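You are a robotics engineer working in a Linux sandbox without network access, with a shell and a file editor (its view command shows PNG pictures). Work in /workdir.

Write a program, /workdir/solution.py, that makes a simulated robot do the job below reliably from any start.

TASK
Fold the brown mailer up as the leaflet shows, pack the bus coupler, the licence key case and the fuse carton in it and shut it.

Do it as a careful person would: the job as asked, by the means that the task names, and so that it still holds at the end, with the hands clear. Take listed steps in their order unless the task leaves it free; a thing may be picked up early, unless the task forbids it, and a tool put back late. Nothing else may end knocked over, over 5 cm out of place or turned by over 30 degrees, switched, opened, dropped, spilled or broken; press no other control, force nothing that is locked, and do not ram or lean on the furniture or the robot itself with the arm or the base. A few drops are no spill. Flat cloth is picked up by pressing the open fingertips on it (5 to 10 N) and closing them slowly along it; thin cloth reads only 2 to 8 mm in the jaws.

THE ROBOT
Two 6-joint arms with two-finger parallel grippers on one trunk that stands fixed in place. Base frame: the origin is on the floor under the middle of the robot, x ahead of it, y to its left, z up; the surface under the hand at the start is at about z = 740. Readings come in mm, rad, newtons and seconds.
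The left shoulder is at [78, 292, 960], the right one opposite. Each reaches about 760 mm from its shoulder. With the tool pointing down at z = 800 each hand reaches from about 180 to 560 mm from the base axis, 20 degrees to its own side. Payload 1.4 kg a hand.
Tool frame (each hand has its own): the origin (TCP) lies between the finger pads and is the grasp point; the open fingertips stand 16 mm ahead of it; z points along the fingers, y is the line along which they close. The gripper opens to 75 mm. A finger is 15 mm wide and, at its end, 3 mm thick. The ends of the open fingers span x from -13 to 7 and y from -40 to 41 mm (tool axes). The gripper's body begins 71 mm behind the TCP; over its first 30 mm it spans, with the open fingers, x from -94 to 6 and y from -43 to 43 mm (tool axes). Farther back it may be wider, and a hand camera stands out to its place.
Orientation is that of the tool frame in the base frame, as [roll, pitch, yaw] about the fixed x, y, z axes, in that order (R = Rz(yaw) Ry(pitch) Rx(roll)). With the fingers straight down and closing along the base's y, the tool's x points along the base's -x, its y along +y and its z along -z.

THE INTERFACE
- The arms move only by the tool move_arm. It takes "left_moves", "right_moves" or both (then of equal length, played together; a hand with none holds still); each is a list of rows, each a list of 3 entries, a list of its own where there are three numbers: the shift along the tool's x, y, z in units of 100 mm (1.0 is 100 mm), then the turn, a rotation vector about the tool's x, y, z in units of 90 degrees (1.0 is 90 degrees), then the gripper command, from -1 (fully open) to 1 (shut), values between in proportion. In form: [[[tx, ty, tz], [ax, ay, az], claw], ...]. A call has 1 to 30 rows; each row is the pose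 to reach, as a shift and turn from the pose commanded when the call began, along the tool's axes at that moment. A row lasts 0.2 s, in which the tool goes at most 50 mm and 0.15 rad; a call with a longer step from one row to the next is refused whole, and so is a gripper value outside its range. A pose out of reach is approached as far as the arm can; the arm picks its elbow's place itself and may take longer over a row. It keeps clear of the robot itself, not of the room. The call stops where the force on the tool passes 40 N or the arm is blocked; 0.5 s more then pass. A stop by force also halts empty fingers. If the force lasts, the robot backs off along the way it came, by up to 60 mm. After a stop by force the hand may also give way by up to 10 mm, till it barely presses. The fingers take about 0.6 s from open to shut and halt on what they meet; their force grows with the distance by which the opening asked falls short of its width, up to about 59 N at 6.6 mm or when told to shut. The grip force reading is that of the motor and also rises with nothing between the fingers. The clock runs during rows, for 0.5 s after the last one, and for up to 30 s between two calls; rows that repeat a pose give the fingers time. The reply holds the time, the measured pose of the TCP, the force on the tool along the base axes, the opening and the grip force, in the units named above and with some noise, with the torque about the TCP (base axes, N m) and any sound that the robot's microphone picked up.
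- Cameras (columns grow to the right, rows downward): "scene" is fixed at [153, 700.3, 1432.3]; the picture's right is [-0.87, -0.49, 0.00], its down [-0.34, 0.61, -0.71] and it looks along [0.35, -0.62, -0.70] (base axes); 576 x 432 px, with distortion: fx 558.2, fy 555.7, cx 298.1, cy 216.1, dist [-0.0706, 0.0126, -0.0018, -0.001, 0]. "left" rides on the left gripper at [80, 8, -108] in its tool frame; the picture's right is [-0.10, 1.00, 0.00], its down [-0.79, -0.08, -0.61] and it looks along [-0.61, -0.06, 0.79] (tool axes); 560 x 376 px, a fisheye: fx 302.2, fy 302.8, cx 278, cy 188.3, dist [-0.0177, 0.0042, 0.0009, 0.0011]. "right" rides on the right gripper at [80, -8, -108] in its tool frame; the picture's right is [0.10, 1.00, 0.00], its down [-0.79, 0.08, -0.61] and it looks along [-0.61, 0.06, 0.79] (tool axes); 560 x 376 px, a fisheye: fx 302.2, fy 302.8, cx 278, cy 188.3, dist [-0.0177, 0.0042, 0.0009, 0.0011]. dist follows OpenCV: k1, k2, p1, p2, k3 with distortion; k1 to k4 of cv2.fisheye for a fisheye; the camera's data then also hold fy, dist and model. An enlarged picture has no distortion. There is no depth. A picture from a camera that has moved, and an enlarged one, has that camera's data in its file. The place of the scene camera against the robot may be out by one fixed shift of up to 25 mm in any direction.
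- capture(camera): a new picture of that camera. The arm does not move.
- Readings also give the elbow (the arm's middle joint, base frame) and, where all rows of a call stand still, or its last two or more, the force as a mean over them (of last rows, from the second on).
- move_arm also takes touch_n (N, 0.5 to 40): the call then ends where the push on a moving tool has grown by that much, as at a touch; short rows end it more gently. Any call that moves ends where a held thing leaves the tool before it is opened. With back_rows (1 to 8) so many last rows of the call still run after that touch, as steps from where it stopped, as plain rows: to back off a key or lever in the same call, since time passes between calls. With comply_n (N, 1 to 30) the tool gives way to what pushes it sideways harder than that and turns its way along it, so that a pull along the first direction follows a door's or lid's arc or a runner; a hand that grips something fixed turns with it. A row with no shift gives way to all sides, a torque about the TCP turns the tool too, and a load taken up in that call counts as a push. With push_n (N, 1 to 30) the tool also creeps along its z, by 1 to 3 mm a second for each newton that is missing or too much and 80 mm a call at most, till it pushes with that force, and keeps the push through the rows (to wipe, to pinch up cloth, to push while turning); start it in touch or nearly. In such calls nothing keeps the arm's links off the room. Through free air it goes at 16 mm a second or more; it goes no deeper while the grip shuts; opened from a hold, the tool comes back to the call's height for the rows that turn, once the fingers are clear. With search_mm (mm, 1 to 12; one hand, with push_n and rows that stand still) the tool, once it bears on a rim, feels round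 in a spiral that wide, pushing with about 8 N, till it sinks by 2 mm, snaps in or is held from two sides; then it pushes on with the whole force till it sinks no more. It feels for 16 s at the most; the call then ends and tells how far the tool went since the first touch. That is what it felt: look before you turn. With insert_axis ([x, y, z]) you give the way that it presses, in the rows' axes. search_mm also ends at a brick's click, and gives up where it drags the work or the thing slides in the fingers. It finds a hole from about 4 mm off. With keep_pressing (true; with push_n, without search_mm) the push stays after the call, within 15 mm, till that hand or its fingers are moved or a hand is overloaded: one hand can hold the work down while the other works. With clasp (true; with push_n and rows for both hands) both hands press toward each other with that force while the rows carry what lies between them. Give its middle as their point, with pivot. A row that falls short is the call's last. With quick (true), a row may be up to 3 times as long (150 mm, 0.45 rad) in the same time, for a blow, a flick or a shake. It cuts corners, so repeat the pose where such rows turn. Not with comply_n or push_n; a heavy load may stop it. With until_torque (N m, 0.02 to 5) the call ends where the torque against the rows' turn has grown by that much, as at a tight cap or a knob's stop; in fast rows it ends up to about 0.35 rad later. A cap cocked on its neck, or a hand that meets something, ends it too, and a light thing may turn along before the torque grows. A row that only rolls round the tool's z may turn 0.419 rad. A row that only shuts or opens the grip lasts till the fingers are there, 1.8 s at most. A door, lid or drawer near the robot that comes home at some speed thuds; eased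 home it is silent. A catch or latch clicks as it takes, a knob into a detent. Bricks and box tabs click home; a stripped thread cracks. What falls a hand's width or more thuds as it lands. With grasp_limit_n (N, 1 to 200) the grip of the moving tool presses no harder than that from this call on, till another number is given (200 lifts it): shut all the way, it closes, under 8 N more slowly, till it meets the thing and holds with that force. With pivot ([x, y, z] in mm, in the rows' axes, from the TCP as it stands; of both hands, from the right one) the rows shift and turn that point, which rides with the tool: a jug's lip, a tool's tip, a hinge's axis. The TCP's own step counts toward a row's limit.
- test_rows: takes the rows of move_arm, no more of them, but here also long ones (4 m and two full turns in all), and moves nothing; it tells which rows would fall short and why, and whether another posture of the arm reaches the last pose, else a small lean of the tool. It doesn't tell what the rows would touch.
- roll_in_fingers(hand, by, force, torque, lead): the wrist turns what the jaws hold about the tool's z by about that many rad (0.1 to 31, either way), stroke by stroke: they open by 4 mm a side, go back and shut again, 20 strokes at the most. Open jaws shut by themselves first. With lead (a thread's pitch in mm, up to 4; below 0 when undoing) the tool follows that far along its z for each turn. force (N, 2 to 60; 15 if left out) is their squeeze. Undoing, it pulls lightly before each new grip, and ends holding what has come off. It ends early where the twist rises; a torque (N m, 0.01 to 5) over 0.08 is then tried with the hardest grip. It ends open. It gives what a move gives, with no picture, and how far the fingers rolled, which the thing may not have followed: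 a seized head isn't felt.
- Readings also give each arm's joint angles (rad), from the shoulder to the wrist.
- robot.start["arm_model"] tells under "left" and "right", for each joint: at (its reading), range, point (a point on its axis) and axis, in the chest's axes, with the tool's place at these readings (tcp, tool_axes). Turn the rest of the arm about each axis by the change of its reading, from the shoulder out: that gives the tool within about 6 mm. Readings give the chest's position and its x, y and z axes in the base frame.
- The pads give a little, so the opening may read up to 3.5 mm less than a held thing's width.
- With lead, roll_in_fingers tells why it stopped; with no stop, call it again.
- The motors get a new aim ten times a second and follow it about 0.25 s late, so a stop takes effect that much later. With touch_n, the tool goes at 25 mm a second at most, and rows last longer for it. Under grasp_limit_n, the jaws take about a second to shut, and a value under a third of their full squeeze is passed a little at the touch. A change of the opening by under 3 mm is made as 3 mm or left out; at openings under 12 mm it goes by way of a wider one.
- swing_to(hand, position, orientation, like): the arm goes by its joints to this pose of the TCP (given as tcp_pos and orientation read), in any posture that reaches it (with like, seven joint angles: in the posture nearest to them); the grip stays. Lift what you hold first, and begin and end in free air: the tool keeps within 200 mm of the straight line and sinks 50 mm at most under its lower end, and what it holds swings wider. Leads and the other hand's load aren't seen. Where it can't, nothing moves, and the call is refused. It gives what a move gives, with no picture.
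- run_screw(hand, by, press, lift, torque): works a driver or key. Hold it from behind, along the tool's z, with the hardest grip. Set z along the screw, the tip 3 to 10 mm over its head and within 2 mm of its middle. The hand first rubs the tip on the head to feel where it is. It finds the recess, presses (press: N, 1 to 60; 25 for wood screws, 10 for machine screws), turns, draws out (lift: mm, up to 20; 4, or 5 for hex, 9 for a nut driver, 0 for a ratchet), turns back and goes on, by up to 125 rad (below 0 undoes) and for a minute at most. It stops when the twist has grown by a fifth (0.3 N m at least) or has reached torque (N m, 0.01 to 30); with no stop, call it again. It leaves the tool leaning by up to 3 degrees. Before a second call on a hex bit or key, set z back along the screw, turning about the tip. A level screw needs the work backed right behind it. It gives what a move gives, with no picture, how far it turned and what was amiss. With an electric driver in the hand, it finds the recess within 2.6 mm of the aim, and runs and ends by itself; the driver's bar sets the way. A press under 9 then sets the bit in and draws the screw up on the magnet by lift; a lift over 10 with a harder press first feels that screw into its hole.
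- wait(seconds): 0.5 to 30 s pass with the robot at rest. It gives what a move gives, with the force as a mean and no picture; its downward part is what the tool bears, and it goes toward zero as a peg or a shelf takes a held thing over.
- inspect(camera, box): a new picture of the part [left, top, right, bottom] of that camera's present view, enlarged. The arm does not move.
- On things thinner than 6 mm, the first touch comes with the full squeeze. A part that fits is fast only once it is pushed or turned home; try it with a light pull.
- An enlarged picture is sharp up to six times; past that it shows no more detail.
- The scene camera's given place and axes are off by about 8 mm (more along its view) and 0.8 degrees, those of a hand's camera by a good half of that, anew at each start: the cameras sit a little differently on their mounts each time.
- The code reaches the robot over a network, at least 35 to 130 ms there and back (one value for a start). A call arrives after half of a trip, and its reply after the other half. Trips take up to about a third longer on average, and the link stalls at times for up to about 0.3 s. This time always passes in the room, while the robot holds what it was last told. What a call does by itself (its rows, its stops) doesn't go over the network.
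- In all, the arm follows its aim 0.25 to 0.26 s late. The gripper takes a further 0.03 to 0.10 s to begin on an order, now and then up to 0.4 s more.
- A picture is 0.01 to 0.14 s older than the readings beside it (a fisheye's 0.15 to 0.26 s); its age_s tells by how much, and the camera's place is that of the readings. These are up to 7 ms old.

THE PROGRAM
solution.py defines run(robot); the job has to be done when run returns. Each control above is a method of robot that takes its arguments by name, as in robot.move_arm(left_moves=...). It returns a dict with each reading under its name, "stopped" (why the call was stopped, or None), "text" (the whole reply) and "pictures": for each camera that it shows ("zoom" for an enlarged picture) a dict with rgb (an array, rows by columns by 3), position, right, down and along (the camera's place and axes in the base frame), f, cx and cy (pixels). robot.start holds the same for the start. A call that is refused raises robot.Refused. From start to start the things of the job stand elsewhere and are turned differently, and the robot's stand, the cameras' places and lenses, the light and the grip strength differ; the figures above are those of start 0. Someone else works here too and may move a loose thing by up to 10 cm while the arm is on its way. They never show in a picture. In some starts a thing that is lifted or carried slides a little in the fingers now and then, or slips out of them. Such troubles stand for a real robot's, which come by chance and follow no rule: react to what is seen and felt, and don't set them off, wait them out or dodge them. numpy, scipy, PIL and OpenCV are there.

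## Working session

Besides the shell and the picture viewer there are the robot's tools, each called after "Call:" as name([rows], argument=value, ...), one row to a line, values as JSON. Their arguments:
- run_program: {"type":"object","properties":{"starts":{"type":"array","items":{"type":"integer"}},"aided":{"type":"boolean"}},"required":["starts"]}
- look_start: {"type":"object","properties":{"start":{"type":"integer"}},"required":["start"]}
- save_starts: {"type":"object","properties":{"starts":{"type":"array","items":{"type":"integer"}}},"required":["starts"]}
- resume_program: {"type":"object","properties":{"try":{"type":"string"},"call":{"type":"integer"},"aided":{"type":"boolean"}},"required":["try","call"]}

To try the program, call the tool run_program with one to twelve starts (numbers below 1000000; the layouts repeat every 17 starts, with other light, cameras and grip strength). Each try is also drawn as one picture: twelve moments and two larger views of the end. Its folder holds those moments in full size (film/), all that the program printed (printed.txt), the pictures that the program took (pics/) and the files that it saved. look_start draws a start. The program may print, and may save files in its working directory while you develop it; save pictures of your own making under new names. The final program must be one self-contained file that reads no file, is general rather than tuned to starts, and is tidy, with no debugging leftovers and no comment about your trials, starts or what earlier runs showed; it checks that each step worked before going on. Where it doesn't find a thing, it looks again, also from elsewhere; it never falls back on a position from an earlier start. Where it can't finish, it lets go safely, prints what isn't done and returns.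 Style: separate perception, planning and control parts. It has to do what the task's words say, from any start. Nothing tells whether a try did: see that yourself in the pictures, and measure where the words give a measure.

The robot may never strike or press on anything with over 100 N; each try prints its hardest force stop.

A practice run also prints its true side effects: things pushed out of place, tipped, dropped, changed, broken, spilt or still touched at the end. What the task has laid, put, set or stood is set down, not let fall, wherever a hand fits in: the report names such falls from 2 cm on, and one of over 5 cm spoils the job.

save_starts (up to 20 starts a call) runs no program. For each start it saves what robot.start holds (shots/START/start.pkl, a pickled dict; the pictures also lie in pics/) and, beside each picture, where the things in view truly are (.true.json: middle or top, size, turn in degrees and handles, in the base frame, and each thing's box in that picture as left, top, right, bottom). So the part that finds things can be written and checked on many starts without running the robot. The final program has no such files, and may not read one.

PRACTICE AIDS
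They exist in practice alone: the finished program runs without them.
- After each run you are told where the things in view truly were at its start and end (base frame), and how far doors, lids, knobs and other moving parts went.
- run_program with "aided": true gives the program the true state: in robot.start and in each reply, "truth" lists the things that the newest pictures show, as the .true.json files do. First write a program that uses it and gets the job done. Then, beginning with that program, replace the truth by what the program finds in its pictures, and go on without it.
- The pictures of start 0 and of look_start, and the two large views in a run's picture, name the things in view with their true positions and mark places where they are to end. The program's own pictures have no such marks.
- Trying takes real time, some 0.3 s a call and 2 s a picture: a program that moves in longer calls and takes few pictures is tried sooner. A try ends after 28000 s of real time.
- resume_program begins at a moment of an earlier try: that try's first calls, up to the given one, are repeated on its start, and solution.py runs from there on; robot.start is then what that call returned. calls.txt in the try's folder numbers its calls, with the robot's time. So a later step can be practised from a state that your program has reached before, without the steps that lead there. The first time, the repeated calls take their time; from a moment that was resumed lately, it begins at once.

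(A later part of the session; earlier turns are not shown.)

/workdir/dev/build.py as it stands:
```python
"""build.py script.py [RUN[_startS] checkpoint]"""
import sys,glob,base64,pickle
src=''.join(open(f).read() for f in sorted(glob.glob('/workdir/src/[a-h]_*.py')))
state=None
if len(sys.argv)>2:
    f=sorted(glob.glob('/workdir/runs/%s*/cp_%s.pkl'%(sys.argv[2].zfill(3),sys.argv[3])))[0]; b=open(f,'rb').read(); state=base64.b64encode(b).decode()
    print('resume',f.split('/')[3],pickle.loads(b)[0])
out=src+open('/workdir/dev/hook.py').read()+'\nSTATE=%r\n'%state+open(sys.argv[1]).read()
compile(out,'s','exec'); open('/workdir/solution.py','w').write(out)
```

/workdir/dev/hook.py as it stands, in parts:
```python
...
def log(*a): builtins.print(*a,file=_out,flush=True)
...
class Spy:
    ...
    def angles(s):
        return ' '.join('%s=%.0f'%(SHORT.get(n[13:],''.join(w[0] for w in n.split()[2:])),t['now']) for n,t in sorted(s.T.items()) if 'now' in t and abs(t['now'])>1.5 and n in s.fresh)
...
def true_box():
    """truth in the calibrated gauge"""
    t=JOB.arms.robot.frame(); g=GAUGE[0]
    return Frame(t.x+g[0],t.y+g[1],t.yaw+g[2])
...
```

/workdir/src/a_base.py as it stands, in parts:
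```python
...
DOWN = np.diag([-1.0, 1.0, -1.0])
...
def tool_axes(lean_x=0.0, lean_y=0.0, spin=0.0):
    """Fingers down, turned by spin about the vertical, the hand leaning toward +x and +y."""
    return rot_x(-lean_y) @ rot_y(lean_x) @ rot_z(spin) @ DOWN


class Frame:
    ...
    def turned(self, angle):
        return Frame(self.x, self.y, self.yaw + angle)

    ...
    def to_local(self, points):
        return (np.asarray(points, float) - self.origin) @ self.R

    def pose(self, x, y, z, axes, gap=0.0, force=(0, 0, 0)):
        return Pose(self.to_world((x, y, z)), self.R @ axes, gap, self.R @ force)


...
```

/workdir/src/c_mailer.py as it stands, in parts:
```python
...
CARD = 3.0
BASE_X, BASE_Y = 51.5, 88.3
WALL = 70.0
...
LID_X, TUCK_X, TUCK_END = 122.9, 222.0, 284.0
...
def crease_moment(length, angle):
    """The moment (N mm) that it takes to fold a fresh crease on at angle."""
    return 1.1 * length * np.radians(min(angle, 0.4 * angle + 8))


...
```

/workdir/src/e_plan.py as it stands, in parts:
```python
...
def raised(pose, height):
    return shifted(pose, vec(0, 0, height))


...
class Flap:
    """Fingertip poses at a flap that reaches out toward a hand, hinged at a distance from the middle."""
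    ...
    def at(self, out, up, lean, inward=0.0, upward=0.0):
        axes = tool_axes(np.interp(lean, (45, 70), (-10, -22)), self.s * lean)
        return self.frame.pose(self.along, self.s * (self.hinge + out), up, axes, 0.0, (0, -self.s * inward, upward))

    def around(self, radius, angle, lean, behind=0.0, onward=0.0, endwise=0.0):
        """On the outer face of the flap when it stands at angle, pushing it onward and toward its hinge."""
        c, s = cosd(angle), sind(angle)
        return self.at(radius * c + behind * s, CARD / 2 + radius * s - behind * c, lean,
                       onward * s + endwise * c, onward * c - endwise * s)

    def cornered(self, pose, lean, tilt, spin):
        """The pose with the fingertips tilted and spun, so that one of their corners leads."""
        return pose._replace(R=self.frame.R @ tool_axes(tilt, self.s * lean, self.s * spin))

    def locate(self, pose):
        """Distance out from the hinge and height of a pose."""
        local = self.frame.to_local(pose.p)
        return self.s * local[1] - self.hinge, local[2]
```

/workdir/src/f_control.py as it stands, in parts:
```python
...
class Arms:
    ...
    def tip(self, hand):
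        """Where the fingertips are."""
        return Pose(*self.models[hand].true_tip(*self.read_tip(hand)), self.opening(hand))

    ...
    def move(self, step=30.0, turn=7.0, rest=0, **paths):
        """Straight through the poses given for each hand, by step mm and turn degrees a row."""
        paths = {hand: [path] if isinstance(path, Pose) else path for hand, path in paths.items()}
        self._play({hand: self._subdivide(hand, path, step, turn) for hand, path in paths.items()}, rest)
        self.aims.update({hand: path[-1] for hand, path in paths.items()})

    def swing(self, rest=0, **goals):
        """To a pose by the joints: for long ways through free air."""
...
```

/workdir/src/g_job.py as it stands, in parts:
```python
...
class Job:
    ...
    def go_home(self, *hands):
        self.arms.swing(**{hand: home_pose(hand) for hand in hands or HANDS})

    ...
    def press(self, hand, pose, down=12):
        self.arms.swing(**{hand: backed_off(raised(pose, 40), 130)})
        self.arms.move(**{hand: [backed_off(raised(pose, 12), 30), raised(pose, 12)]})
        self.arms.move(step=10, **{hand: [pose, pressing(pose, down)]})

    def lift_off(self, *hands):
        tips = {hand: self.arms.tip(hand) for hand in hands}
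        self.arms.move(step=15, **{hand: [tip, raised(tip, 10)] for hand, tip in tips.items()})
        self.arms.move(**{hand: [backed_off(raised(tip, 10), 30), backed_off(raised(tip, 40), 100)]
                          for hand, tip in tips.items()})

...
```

View /workdir/tmp/m.png

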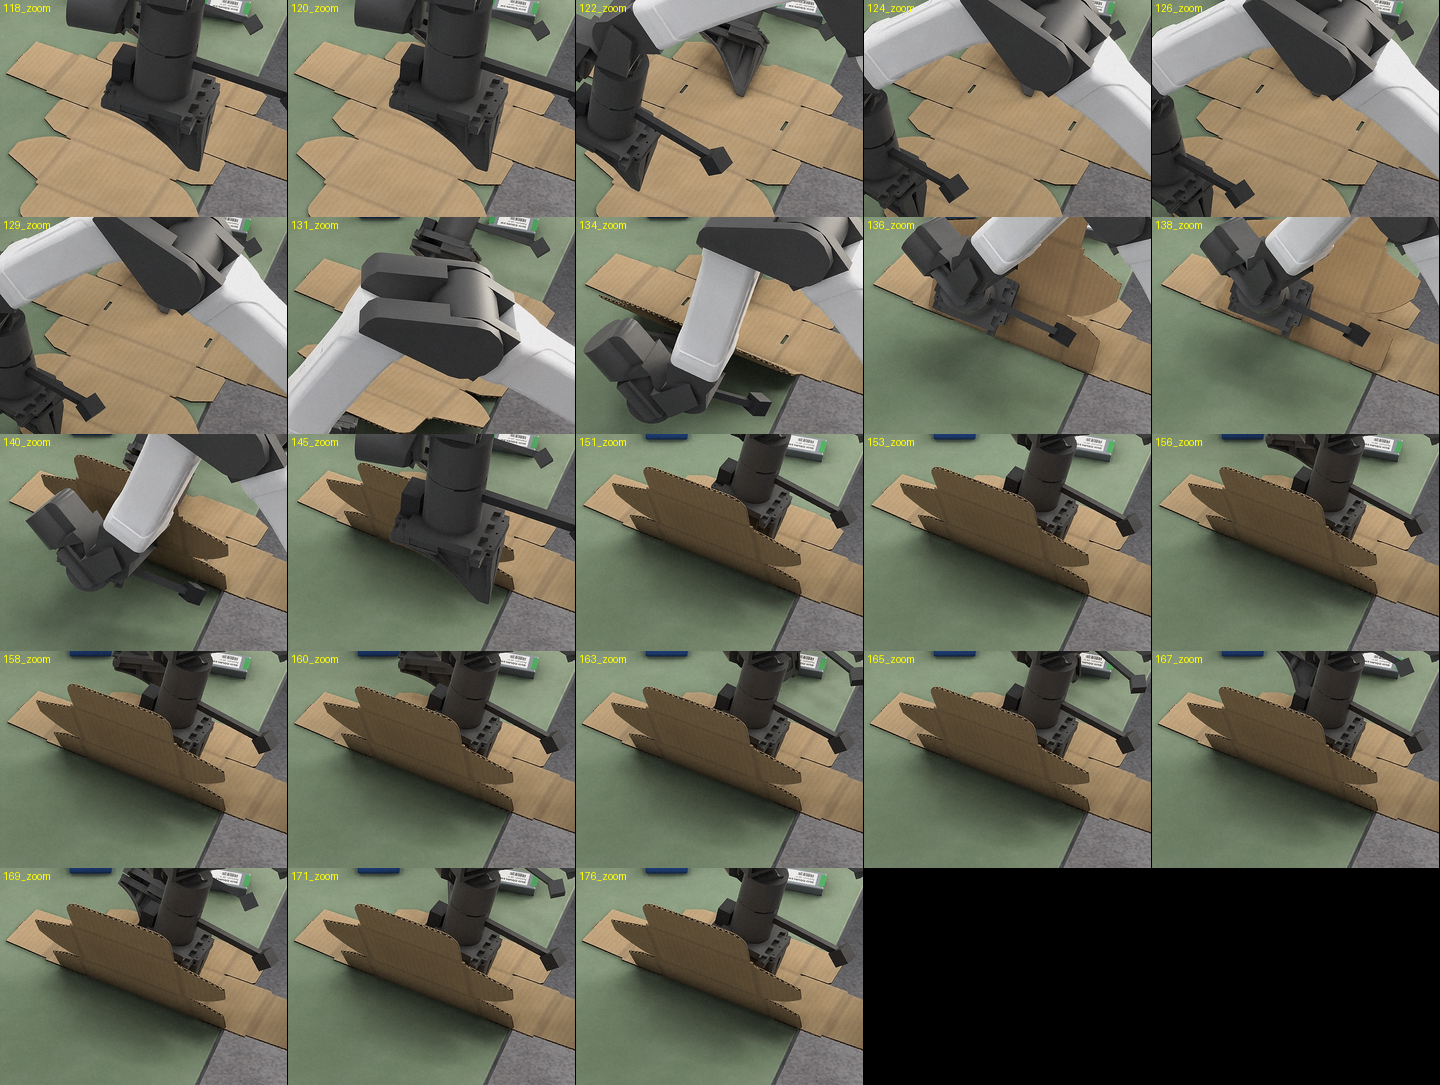

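```bash
cd /workdir/dev; cat > s3.py <<'E'
def script(job,spy):
    arms=job.arms; job.box=true_box()
    work = job.box.turned(-90)
    job.press("right", work.pose(0, -30, CARD, tool_axes(0, -50)),16)
    flap = Flap("left", work, BASE_X, TUCK_END - BASE_X, 170)
    def on(a,share=1): return flap.around(52,a,np.interp(a,(55,100),(70,45)),4,share*crease_moment(170,a)/52)
    arms.swing(left=flap.at(200,130,30)); arms.move(left=[flap.at(130,60,55),on(50,0)])
    def B(): return spy.T['brown mailer back wall']['now']
    for top,hold in [(145,0),(155,0),(170,0),(170,5),(170,20)]:
        arms.move(step=14,left=[on(a) for a in range(60,top+1,5)]); m=B(); F=arms.push('left'); t=job.box.to_local(arms.tip('right').p)
        if hold: spy.wait(seconds=hold)
        arms.move(step=10,left=[on(a,max(a-80,0)/65) for a in range(top,49,-7)]); log(top,hold,m,'->',B(),spy.angles(),F,t)
    arms.move(left=[flap.at(130,60,55),flap.at(220,130,30)]); job.go_home('left'); job.lift_off('right'); job.go_home('right')
    job.box=true_box(); work = job.box.turned(-90); log(spy.angles())
    arms.swing(left=work.pose(-100,20,270,DOWN))
    job.press("left", work.pose(-55, 15, CARD, tool_axes(-8, 0)),15); log(spy.angles())
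    flap = Flap("right", work, BASE_X, WALL,170); hand='right'; end=WALL
    arms.swing(**{hand: flap.at(end + 24, 60, 15)})
    def trial(push,along,l0):
        flap.along=along
        def beside(out, up, inward=0.0, upward=0.0): return flap.cornered(flap.at(end + out, up, 3, inward, upward), l0, 10, -10)
        arms.move(**{hand: beside(12, 12)})
        arms.move(step=8, **{hand: beside(12, -1, upward=-5)})
        table = flap.locate(arms.tip(hand))[1]
        arms.move(step=6, **{hand: [beside(12, table), beside(2, table, push), beside(2, table, push, -6)]})
        edge = flap.locate(arms.tip(hand))[0]
        P=lambda up,*ax: raised(flap.cornered(flap.around(edge, np.degrees(np.arcsin(up / end)), 0, 1.5, .6, push),*ax), table)
        out=[]
        for path in ([P(z,l0,10,-10) for z in (0,4,8,12)],[P(13,l0,-26,-10)],[P(14,28,-26,-5)],[P(15,52,-24,0)]):
            arms.move(step=12,turn=6,**{hand:path}); out.append('%.0f(%.1f)'%(spy.T['brown mailer front wall']['now'],(work.R.T@arms.push(hand))[1]))
        log(push,along,l0,'table %.1f'%table,*out,'%.0f'%(flap.locate(arms.tip(hand))[0]-edge))
        arms.move(turn=8.4,**{hand:[flap.at(end+22,15,45)]})
    for push,along,l0 in [(3.2,25,3),(3.2,35,3),(3.2,22,3),(4,25,3),(4,35,3),(3.2,25,-3),(3.2,35,-3)]: trial(push,along,l0)
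E
python3 build.py s3.py 35 back
```

```text
resume 035_start4 118
```

Call:
resume_program(try="035_start4", call=118, aided=true)

```text
start 4: the program ran to its end; ended at 310 s after 22 calls; force stops 0; side effects: none; picture: runs/036_start4/film.png
truly, at the start (base frame, mm): brown mailer middle [416.0, 20.0, 741.0], turned -101.0 degrees; bus coupler middle [386.0, -275.0, 748.0], turned 7.0 degrees; brown mailer inside top [420.0, 19.0, 743.0], turned -101.0 degrees; licence key case middle [608.0, -228.0, 748.0], turned -155.0 degrees; fuse carton middle [596.0, 397.0, 748.0], turned 22.0 degrees; brown mailer right front ear middle [311.0, -70.0, 741.0], turned to -0.0 degrees (shut 90.0, open 0.0); brown mailer right wall top middle [385.0, -140.0, 741.0], turned to -0.0 degrees (shut 90.0, open 0.0); brown mailer right inner wall middle [378.0, -177.0, 741.0], turned to -0.0 degrees (shut 90.0, open 0.0); brown mailer right outer wall middle [392.0, -102.0, 741.0], turned to -0.0 degrees (shut 90.0, open 0.0); brown mailer left front ear middle [353.0, 142.0, 741.0], turned to -0.0 degrees (shut 90.0, open 0.0); brown mailer front wall middle [331.0, 36.0, 741.0], turned to 0.0 degrees (shut 90.0, open 0.0); brown mailer right back ear middle [479.0, -102.0, 741.0], turned to 0.0 degrees (shut 90.0, open 0.0); brown mailer left outer wall middle [440.0, 141.0, 741.0], turned to -0.0 degrees (shut 90.0, open 0.0); brown mailer left wall top middle [447.0, 180.0, 741.0], turned to -0.0 degrees (shut 90.0, open 0.0); brown mailer back wall middle [502.0, 3.0, 741.0], turned to -0.0 degrees (shut 90.0, open 0.0); brown mailer left inner wall middle [454.0, 217.0, 741.0], turned to -0.0 degrees (shut 90.0, open 0.0)
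truly, at the end (base frame, mm): brown mailer middle [408.0, -10.0, 741.0], turned -6.0 degrees; bus coupler middle [386.0, -275.0, 748.0], turned 7.0 degrees; brown mailer inside top [408.0, -6.0, 743.0], turned -6.0 degrees; licence key case middle [608.0, -228.0, 748.0], turned -155.0 degrees; fuse carton middle [596.0, 397.0, 748.0], turned 22.0 degrees; brown mailer left lid wing middle [312.0, 59.0, 861.0], turned to 0.1 degrees (shut 90.0, open 0.0); earplugs middle [352.0, -510.0, 762.0], turned -90.0 degrees; brown mailer tuck flap middle [415.0, 53.0, 944.0], turned to -0.3 degrees (shut 90.0, open 0.0); brown mailer lid middle [414.0, 48.0, 862.0], turned to -0.4 degrees (shut 90.0, open 0.0); brown mailer left back ear middle [308.0, 60.0, 775.0], turned to -13.5 degrees (shut 90.0, open 0.0); brown mailer left front ear middle [291.0, -83.0, 742.0], turned to 0.4 degrees (shut 90.0, open 0.0); brown mailer front wall middle [398.0, -96.0, 742.0], turned to 0.3 degrees (shut 90.0, open 0.0); folded blue t-shirt middle [546.0, -462.0, 771.0], turned -89.0 degrees; brown mailer back wall middle [414.0, 43.0, 777.0], turned to 86.8 degrees (shut 90.0, open 0.0); folded blue t-shirt middle [548.0, -458.0, 750.0], turned -91.0 degrees; brown mailer left inner wall middle [208.0, 12.0, 742.0], turned to 0.0 degrees (shut 90.0, open 0.0)
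truly, parts that move: brown mailer right front ear turns from 90 (shut) to 0 (open) degrees: -0 at the start, -0 to 0.1 on the way, 0.1 at the end; brown mailer right wall top turns from 90 (shut) to 0 (open) degrees: -0 at the start, -0.1 to 0.1 on the way, -0.1 at the end; brown mailer right inner wall turns from 90 (shut) to 0 (open) degrees: -0 at the start, -0 to -0 on the way, -0 at the end; brown mailer right outer wall turns from 90 (shut) to 0 (open) degrees: -0 at the start, -0 to 0.2 on the way, 0.1 at the end; brown mailer left front ear turns from 90 (shut) to 0 (open) degrees: -0 at the start, -0 to 0.4 on the way, 0.4 at the end; brown mailer front wall turns from 90 (shut) to 0 (open) degrees: 0 at the start, 0 to 0.3 on the way, 0.3 at the end; brown mailer right back ear turns from 90 (shut) to 0 (open) degrees: 0 at the start, -27.9 to 0.1 on the way, -13.5 at the end; brown mailer left outer wall turns from 90 (shut) to 0 (open) degrees: -0 at the start, -0 to 0.6 on the way, 0 at the end
```

```bash
cd /workdir; cat runs/036_*/out.txt
```

```text
145 0 136.6 -> 70.0 B=70 L=3 [ 0.3 -4.3 -5.1] [-32.7   1.8  -0.3]
155 0 140.3 -> 76.1 B=76 L=3 [ 1.1 -6.2 -8.4] [-32.7   1.9  -0.3]
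170 0 144.0 -> 81.3 B=81 lbe=-8 rbe=-8 [  2.   -9.9 -12.8] [-32.8   1.8  -0.4]
170 5 145.8 -> 85.8 B=86 lbe=-12 rbe=-12 [  1.7  -8.8 -12.1] [-32.8   1.8  -0.4]
170 20 146.6 -> 86.8 B=87 lbe=-14 rbe=-14 [  1.6  -8.4 -11.6] [-32.9   1.8  -0.4]
B=87 lbe=-14
Traceback (most recent call last):
  File "solution.py", line 960, in run
    try: script(JOB,spy)
         ~~~~~~^^^^^^^^^
  File "solution.py", line 979, in script
    arms.swing(left=work.pose(-100,20,270,DOWN))
    ~~~~~~~~~~^^^^^^^^^^^^^^^^^^^^^^^^^^^^^^^^^^
  File "solution.py", line 915, in spy_swing
    WANT.update({h:k[h] for h in HANDS if h in k}); return _swing(self,*a,**k)
                                                           ~~~~~~^^^^^^^^^^^^^
  File "solution.py", line 652, in swing
    start, end = inverse(hand, *self.sent[hand])[0], self._joints(hand, goal)
                                                     ~~~~~~~~~~~~^^^^^^^^^^^^
  File "solution.py", line 672, in _joints
    raise Failure(f"the {hand} hand does not reach {np.round(pose.p)}")
<run_path>.Failure: the left hand does not reach [ 307.   21. 1010.]
```

```bash
cd /workdir; ls; ls src dev; wc -l src/*.py
```

```text
dev
pics
runs
shots
solution.py
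src
start0
tmp
dev:
blank.py
box0.py
build.py
cal1.py
cal2.py
cal3.py
col1.py
e1.py
e10.py
e11.py
e12.py
e2.py
e3.py
e4.py
e5.py
e6.py
e7.py
e8.py
e9.py
hook.py
kin.py
kin_test.py
lib.py
lib0.py
maps.py
mk.sh
mont.py
ortho.py
res.py
resume.py
s1.py
s2.py
s3.py
t_cal.py
t_k.py
t_reach.py
vis0.py

src:
a_base.py
b_arm.py
c_mailer.py
d_vision.py
e_plan.py
f_control.py
g_job.py
  102 src/a_base.py
   95 src/b_arm.py
  114 src/c_mailer.py
  181 src/d_vision.py
  104 src/e_plan.py
  112 src/f_control.py
  168 src/g_job.py
  876 total
```

```bash
cd /workdir; cat src/a_base.py src/b_arm.py src/c_mailer.py
```

```text
"""Folds a roll-end mailer from its flat blank, packs three things in it and shuts it.

Parts: geometry, models of arm and mailer, perception, planning, control, and the job.
Lengths are in mm and angles in degrees, except for joint angles.
"""
from collections import namedtuple

import cv2
import numpy as np
from scipy.ndimage import gaussian_filter, map_coordinates
from scipy.spatial.transform import Rotation

HANDS = ("left", "right")
SIDE = {"left": 1, "right": -1}
OTHER = {"left": "right", "right": "left"}
TABLE_Z = 740.0


class Failure(Exception):
    """A step of the job could not be done."""


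# ======================================================================================
# Geometry
# ======================================================================================

def vec(*values):
    return np.array(values, float)


def sind(angle):
    return np.sin(np.radians(angle))


def cosd(angle):
    return np.cos(np.radians(angle))


def rot_x(angle):
    c, s = cosd(angle), sind(angle)
    return np.array([[1, 0, 0], [0, c, -s], [0, s, c]])


def rot_y(angle):
    c, s = cosd(angle), sind(angle)
    return np.array([[c, 0, s], [0, 1, 0], [-s, 0, c]])


def rot_z(angle):
    c, s = cosd(angle), sind(angle)
    return np.array([[c, -s, 0], [s, c, 0], [0, 0, 1]])


def from_rotvec(w):
    return cv2.Rodrigues(np.asarray(w, float))[0]


def to_rotvec(R):
    return Rotation.from_matrix(R).as_rotvec()


def wrap(angle, period=360.0):
    return (angle + period / 2) % period - period / 2


DOWN = np.diag([-1.0, 1.0, -1.0])

# The point between the fingertips, the tool's axes, the opening, and the force (N) to exert there.
Pose = namedtuple("Pose", "p R gap force", defaults=(0.0, np.zeros(3)))


def tool_axes(lean_x=0.0, lean_y=0.0, spin=0.0):
    """Fingers down, turned by spin about the vertical, the hand leaning toward +x and +y."""
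    return rot_x(-lean_y) @ rot_y(lean_x) @ rot_z(spin) @ DOWN


class Frame:
    """A place and a heading on the table."""

    def __init__(self, x, y, yaw):
        self.x, self.y, self.yaw = float(x), float(y), float(wrap(yaw))
        self.origin = vec(x, y, TABLE_Z)
        self.R = rot_z(yaw)

    def __repr__(self):
        return f"({self.x:.1f}, {self.y:.1f}, {self.yaw:.1f} deg)"

    def turned(self, angle):
        return Frame(self.x, self.y, self.yaw + angle)

    def to_world(self, points):
        return self.origin + np.asarray(points, float) @ self.R.T

    def to_local(self, points):
        return (np.asarray(points, float) - self.origin) @ self.R

    def pose(self, x, y, z, axes, gap=0.0, force=(0, 0, 0)):
        return Pose(self.to_world((x, y, z)), self.R @ axes, gap, self.R @ force)


WORLD = Frame(0, 0, 0)


# ======================================================================================
# Model of an arm
# ======================================================================================

JOINT_MIN = vec(-2.583, -1.536, 0.035, -1.536, 0.035, -2.059)
JOINT_MAX = vec(3.019, 2.059, 3.054, 1.536, 3.107, 2.059)
JOINT_STIFFNESS = 1000 * vec(80, 80, 80, 10, 10, 10)
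UPPER_ARM = 264.0
FOREARM = vec(245, 0, 60)
WRIST_LINK = 74.0
TCP_TO_TIP = 16.0
WRIST_TO_TIP = vec(44, 0, 166.3 + TCP_TO_TIP)
MAX_GAP = 75.0


def shoulder(hand):
    return vec(60, 300 * SIDE[hand], 960)


def forward(hand, q):
    """Fingertip point and tool axes at the joint angles q."""
    s, a = SIDE[hand], np.degrees(q)
    R = rot_z(-s * a[0])
    p = shoulder(hand) + R @ vec(20, 0, 0)
    R = R @ rot_y(a[1])
    p = p + R @ vec(0, 0, UPPER_ARM)
    R = R @ rot_y(a[2] - 90)
    p = p + R @ FOREARM
    R = R @ rot_y(a[3] - 90)
    p = p - R[:, 2] * WRIST_LINK
    R = R @ rot_x(s * (a[4] - 90)) @ rot_z(s * a[5]) @ DOWN
    return p + R @ WRIST_TO_TIP, R


def inverse(hand, p, R):
    """Joint angles for a fingertip pose, and the margin to the limits (negative: out of reach)."""
    s = SIDE[hand]
    wrist = p - R @ WRIST_TO_TIP - shoulder(hand)
    yaw = np.arctan2(wrist[1], wrist[0])
    M = rot_z(-np.degrees(yaw)) @ R @ DOWN
    pitch = np.arctan2(M[0, 2], M[2, 2])
    roll = -np.arcsin(np.clip(M[1, 2], -1, 1))
    spin = np.arctan2(M[1, 0], M[1, 1])
    out = np.hypot(wrist[0], wrist[1]) - 20 + WRIST_LINK * np.sin(pitch)
    up = wrist[2] + WRIST_LINK * np.cos(pitch)
    reach, lower = np.hypot(out, up), np.linalg.norm(FOREARM)
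    bend = np.arccos(np.clip((reach**2 - UPPER_ARM**2 - lower**2) / (2 * UPPER_ARM * lower), -1, 1))
    q2 = np.arctan2(out, up) - np.arctan2(lower * np.sin(bend), UPPER_ARM + lower * np.cos(bend))
    q3 = bend + np.arctan2(FOREARM[2], FOREARM[0])
    q = vec(-s * yaw, q2, q3, pitch - q2 - q3 + np.pi, np.pi / 2 + s * roll, s * spin)
    return q, min(np.min(q - JOINT_MIN), np.min(JOINT_MAX - q), (UPPER_ARM + lower - reach) / 100)


def give(hand, q):
    """How far each joint yields (rad) per newton at the fingertips."""
    tip = forward(hand, q)[0]
    levers = np.array([(forward(hand, q + 1e-4 * unit)[0] - tip) / 1e-4 for unit in np.eye(6)])
    return levers / JOINT_STIFFNESS[:, None]


class ArmModel:
    """How an arm and its camera truly lie against their readings.

    The errors are six joint offsets, a shift of the shoulder, and a shift and a turn of the camera.
    """
    SPREAD = vec(0.5, 0.3, 0.6, 2.5, 2.5, 3.0, 7, 3, 2, 4, 4, 5, 0.35, 0.35, 0.35)
    USUAL = vec(0, 0, 0.5, 0, 0, 0, 0, 0, 0, 0, 0, 0, 0, 0, 0)

    def __init__(self, hand, errors=None):
        self.hand = hand
        self.errors = self.USUAL.copy() if errors is None else errors

    def true_tip(self, p, R):
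        q, _ = inverse(self.hand, p, R)
        p, R = forward(self.hand, q + np.radians(self.errors[:6]))
        return p + self.errors[6:9], R

    def joints_for(self, pose):
        """The joint angles to command for a true pose and its force, and their margin."""
        q, margin = inverse(self.hand, pose.p - self.errors[6:9], pose.R)
        if pose.force.any():
            q = q + give(self.hand, q) @ pose.force
        q = q - np.radians(self.errors[:6])
        return q, min(margin, inverse(self.hand, *forward(self.hand, q))[1], *(q - JOINT_MIN), *(JOINT_MAX - q))

    def reaches(self, pose, margin=0.06):
        return self.joints_for(pose)[1] > margin

    def true_camera(self, tip, camera):
        """True place and axes of the camera, from those read and the fingertip pose read."""
        p, R = self.true_tip(*tip)
        place = tip[1].T @ (camera[0] - tip[0]) + self.errors[9:12]
        return p + R @ place, R @ from_rotvec(np.radians(self.errors[12:])) @ tip[1].T @ camera[1]


# ======================================================================================
# Model of the mailer
# ======================================================================================
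# Its frame lies under the middle of the base: x toward the lid, y along the front wall, z up.

CARD = 3.0
BASE_X, BASE_Y = 51.5, 88.3
WALL = 70.0
EAR_Y = 85.0
TOP_Y, INNER_Y, FLAP_END = 159.3, 166.0, 232.5
LID_X, TUCK_X, TUCK_END = 122.9, 222.0, 284.0
WING_Y = 77.0

Panel = namedtuple("Panel", "parent hinge axis outline")


def mirrored(half):
    """An outline that is symmetric in y, from its half at positive y."""
    return [*half, *[(x, -y) for x, y in half[::-1] if y != 0]]


def make_panels():
    notch = [(-111, 0), (-114, 7.5), (-121.5, 10.5)]
    panels = {
        "base": Panel(None, None, None, mirrored([(-BASE_X, BASE_Y), (BASE_X, BASE_Y)])),
        "front": Panel("base", (-BASE_X, 0), (0, 1), mirrored([*notch, (-121.5, EAR_Y), (-BASE_X, EAR_Y)])),
        "back": Panel("base", (BASE_X, 0), (0, -1), mirrored([(BASE_X, EAR_Y), (LID_X, EAR_Y)])),
        "lid": Panel("back", (LID_X, 0), (0, -1), mirrored([(LID_X, WING_Y), (TUCK_X, WING_Y)])),
        "tuck": Panel("lid", (TUCK_X, 0), (0, -1),
                      mirrored([(TUCK_X, 72), (262, 72), (273, 69), (281, 61), (TUCK_END, 50)])),
    }
    ear = [(53.8, EAR_Y), (53.8, 127.5), (57.5, 131), (104, 131), (118.5, 106.5), (119.5, EAR_Y)]
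    wing = [(123.5, WING_Y), (125.5, 89), (131, 103), (141, 117), (153, 128), (165, 137.5), (192, 137.5),
            (213, WING_Y)]
    flaps = {
        "front ear": ("front", EAR_Y, [(-x, y) for x, y in ear]),
        "back ear": ("back", EAR_Y, ear),
        "wing": ("lid", WING_Y, wing),
        "outer": ("base", BASE_Y, [(-52.5, BASE_Y), (-52.5, TOP_Y), (52.5, TOP_Y), (52.5, BASE_Y)]),
        "top": ("{} outer", TOP_Y, [(-48.5, TOP_Y), (-48.3, INNER_Y), (48.3, INNER_Y), (48.5, TOP_Y)]),
        "inner": ("{} top", INNER_Y, [(-48.3, INNER_Y), (-45.5, FLAP_END), (-10, FLAP_END), (-8, 235.5),
                                      (8, 235.5), (10, FLAP_END), (45.5, FLAP_END), (48.3, INNER_Y)]),
    }
    for hand, s in SIDE.items():
        for name, (parent, hinge, outline) in flaps.items():
            panels[f"{hand} {name}"] = Panel(parent.format(hand), (0, s * hinge), (s, 0),
                                             [(x, s * y) for x, y in outline])
    return panels


PANELS = make_panels()


def fold(angles):
    """For each panel, the turn and shift that take it from the flat blank to these crease angles."""
    places = {}
    for name, panel in PANELS.items():
        if panel.parent is None:
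            places[name] = np.eye(3), np.zeros(3)
            continue
        R, t = places[panel.parent]
        turn = from_rotvec(np.radians(angles.get(name, 0.0)) * vec(*panel.axis, 0))
        hinge = vec(*panel.hinge, CARD / 2)
        places[name] = R @ turn, t + R @ (hinge - turn @ hinge)
    return places


def crease_moment(length, angle):
    """The moment (N mm) that it takes to fold a fresh crease on at angle."""
    return 1.1 * length * np.radians(min(angle, 0.4 * angle + 8))


def rim_points(outline, spacing):
    """Points along an outline, clear of its corners, with the outward normal at each."""
    corners = np.array(outline, float)
    ahead = np.roll(corners, -1, axis=0)
    sense = np.sign(np.sum(corners[:, 0] * ahead[:, 1] - corners[:, 1] * ahead[:, 0]))
    points, normals = [], []
    for a, b in zip(corners, ahead):
        length = np.linalg.norm(b - a)
        if length > 9:
            count = max(1, int((length - 6) / spacing))
            along = (b - a) / length
            points += [a + along * (3 + (length - 6) * (i + 0.5) / count) for i in range(count)]
            normals += [sense * vec(along[1], -along[0])] * count
    return np.array(points), np.array(normals)


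def inside(outline, points):
    """Which of the points lie inside an outline."""
    corners = np.array(outline, float)
    result = np.zeros(len(points), bool)
    for a, b in zip(corners, np.roll(corners, -1, axis=0)):
        if a[1] != b[1]:
            crossing = a[0] + (points[:, 1] - a[1]) * (b[0] - a[0]) / (b[1] - a[1])
            result ^= ((a[1] > points[:, 1]) != (b[1] > points[:, 1])) & (points[:, 0] < crossing)
    return result


def on_blank(points):
    return np.any([inside(panel.outline, points) for panel in PANELS.values()], axis=0)


def blank_rim():
    """Points on the upper rim of the flat blank, with outward normals."""
    points, normals = map(np.vstack, zip(*[rim_points(panel.outline, 4) for panel in PANELS.values()]))
    free = ~on_blank(points + 2 * normals) & ~on_blank(points + 6 * normals)
    return (np.column_stack([points[free], np.full(free.sum(), CARD)]),
            np.column_stack([normals[free], np.zeros(free.sum())]))


BLANK_RIM = blank_rim()
```

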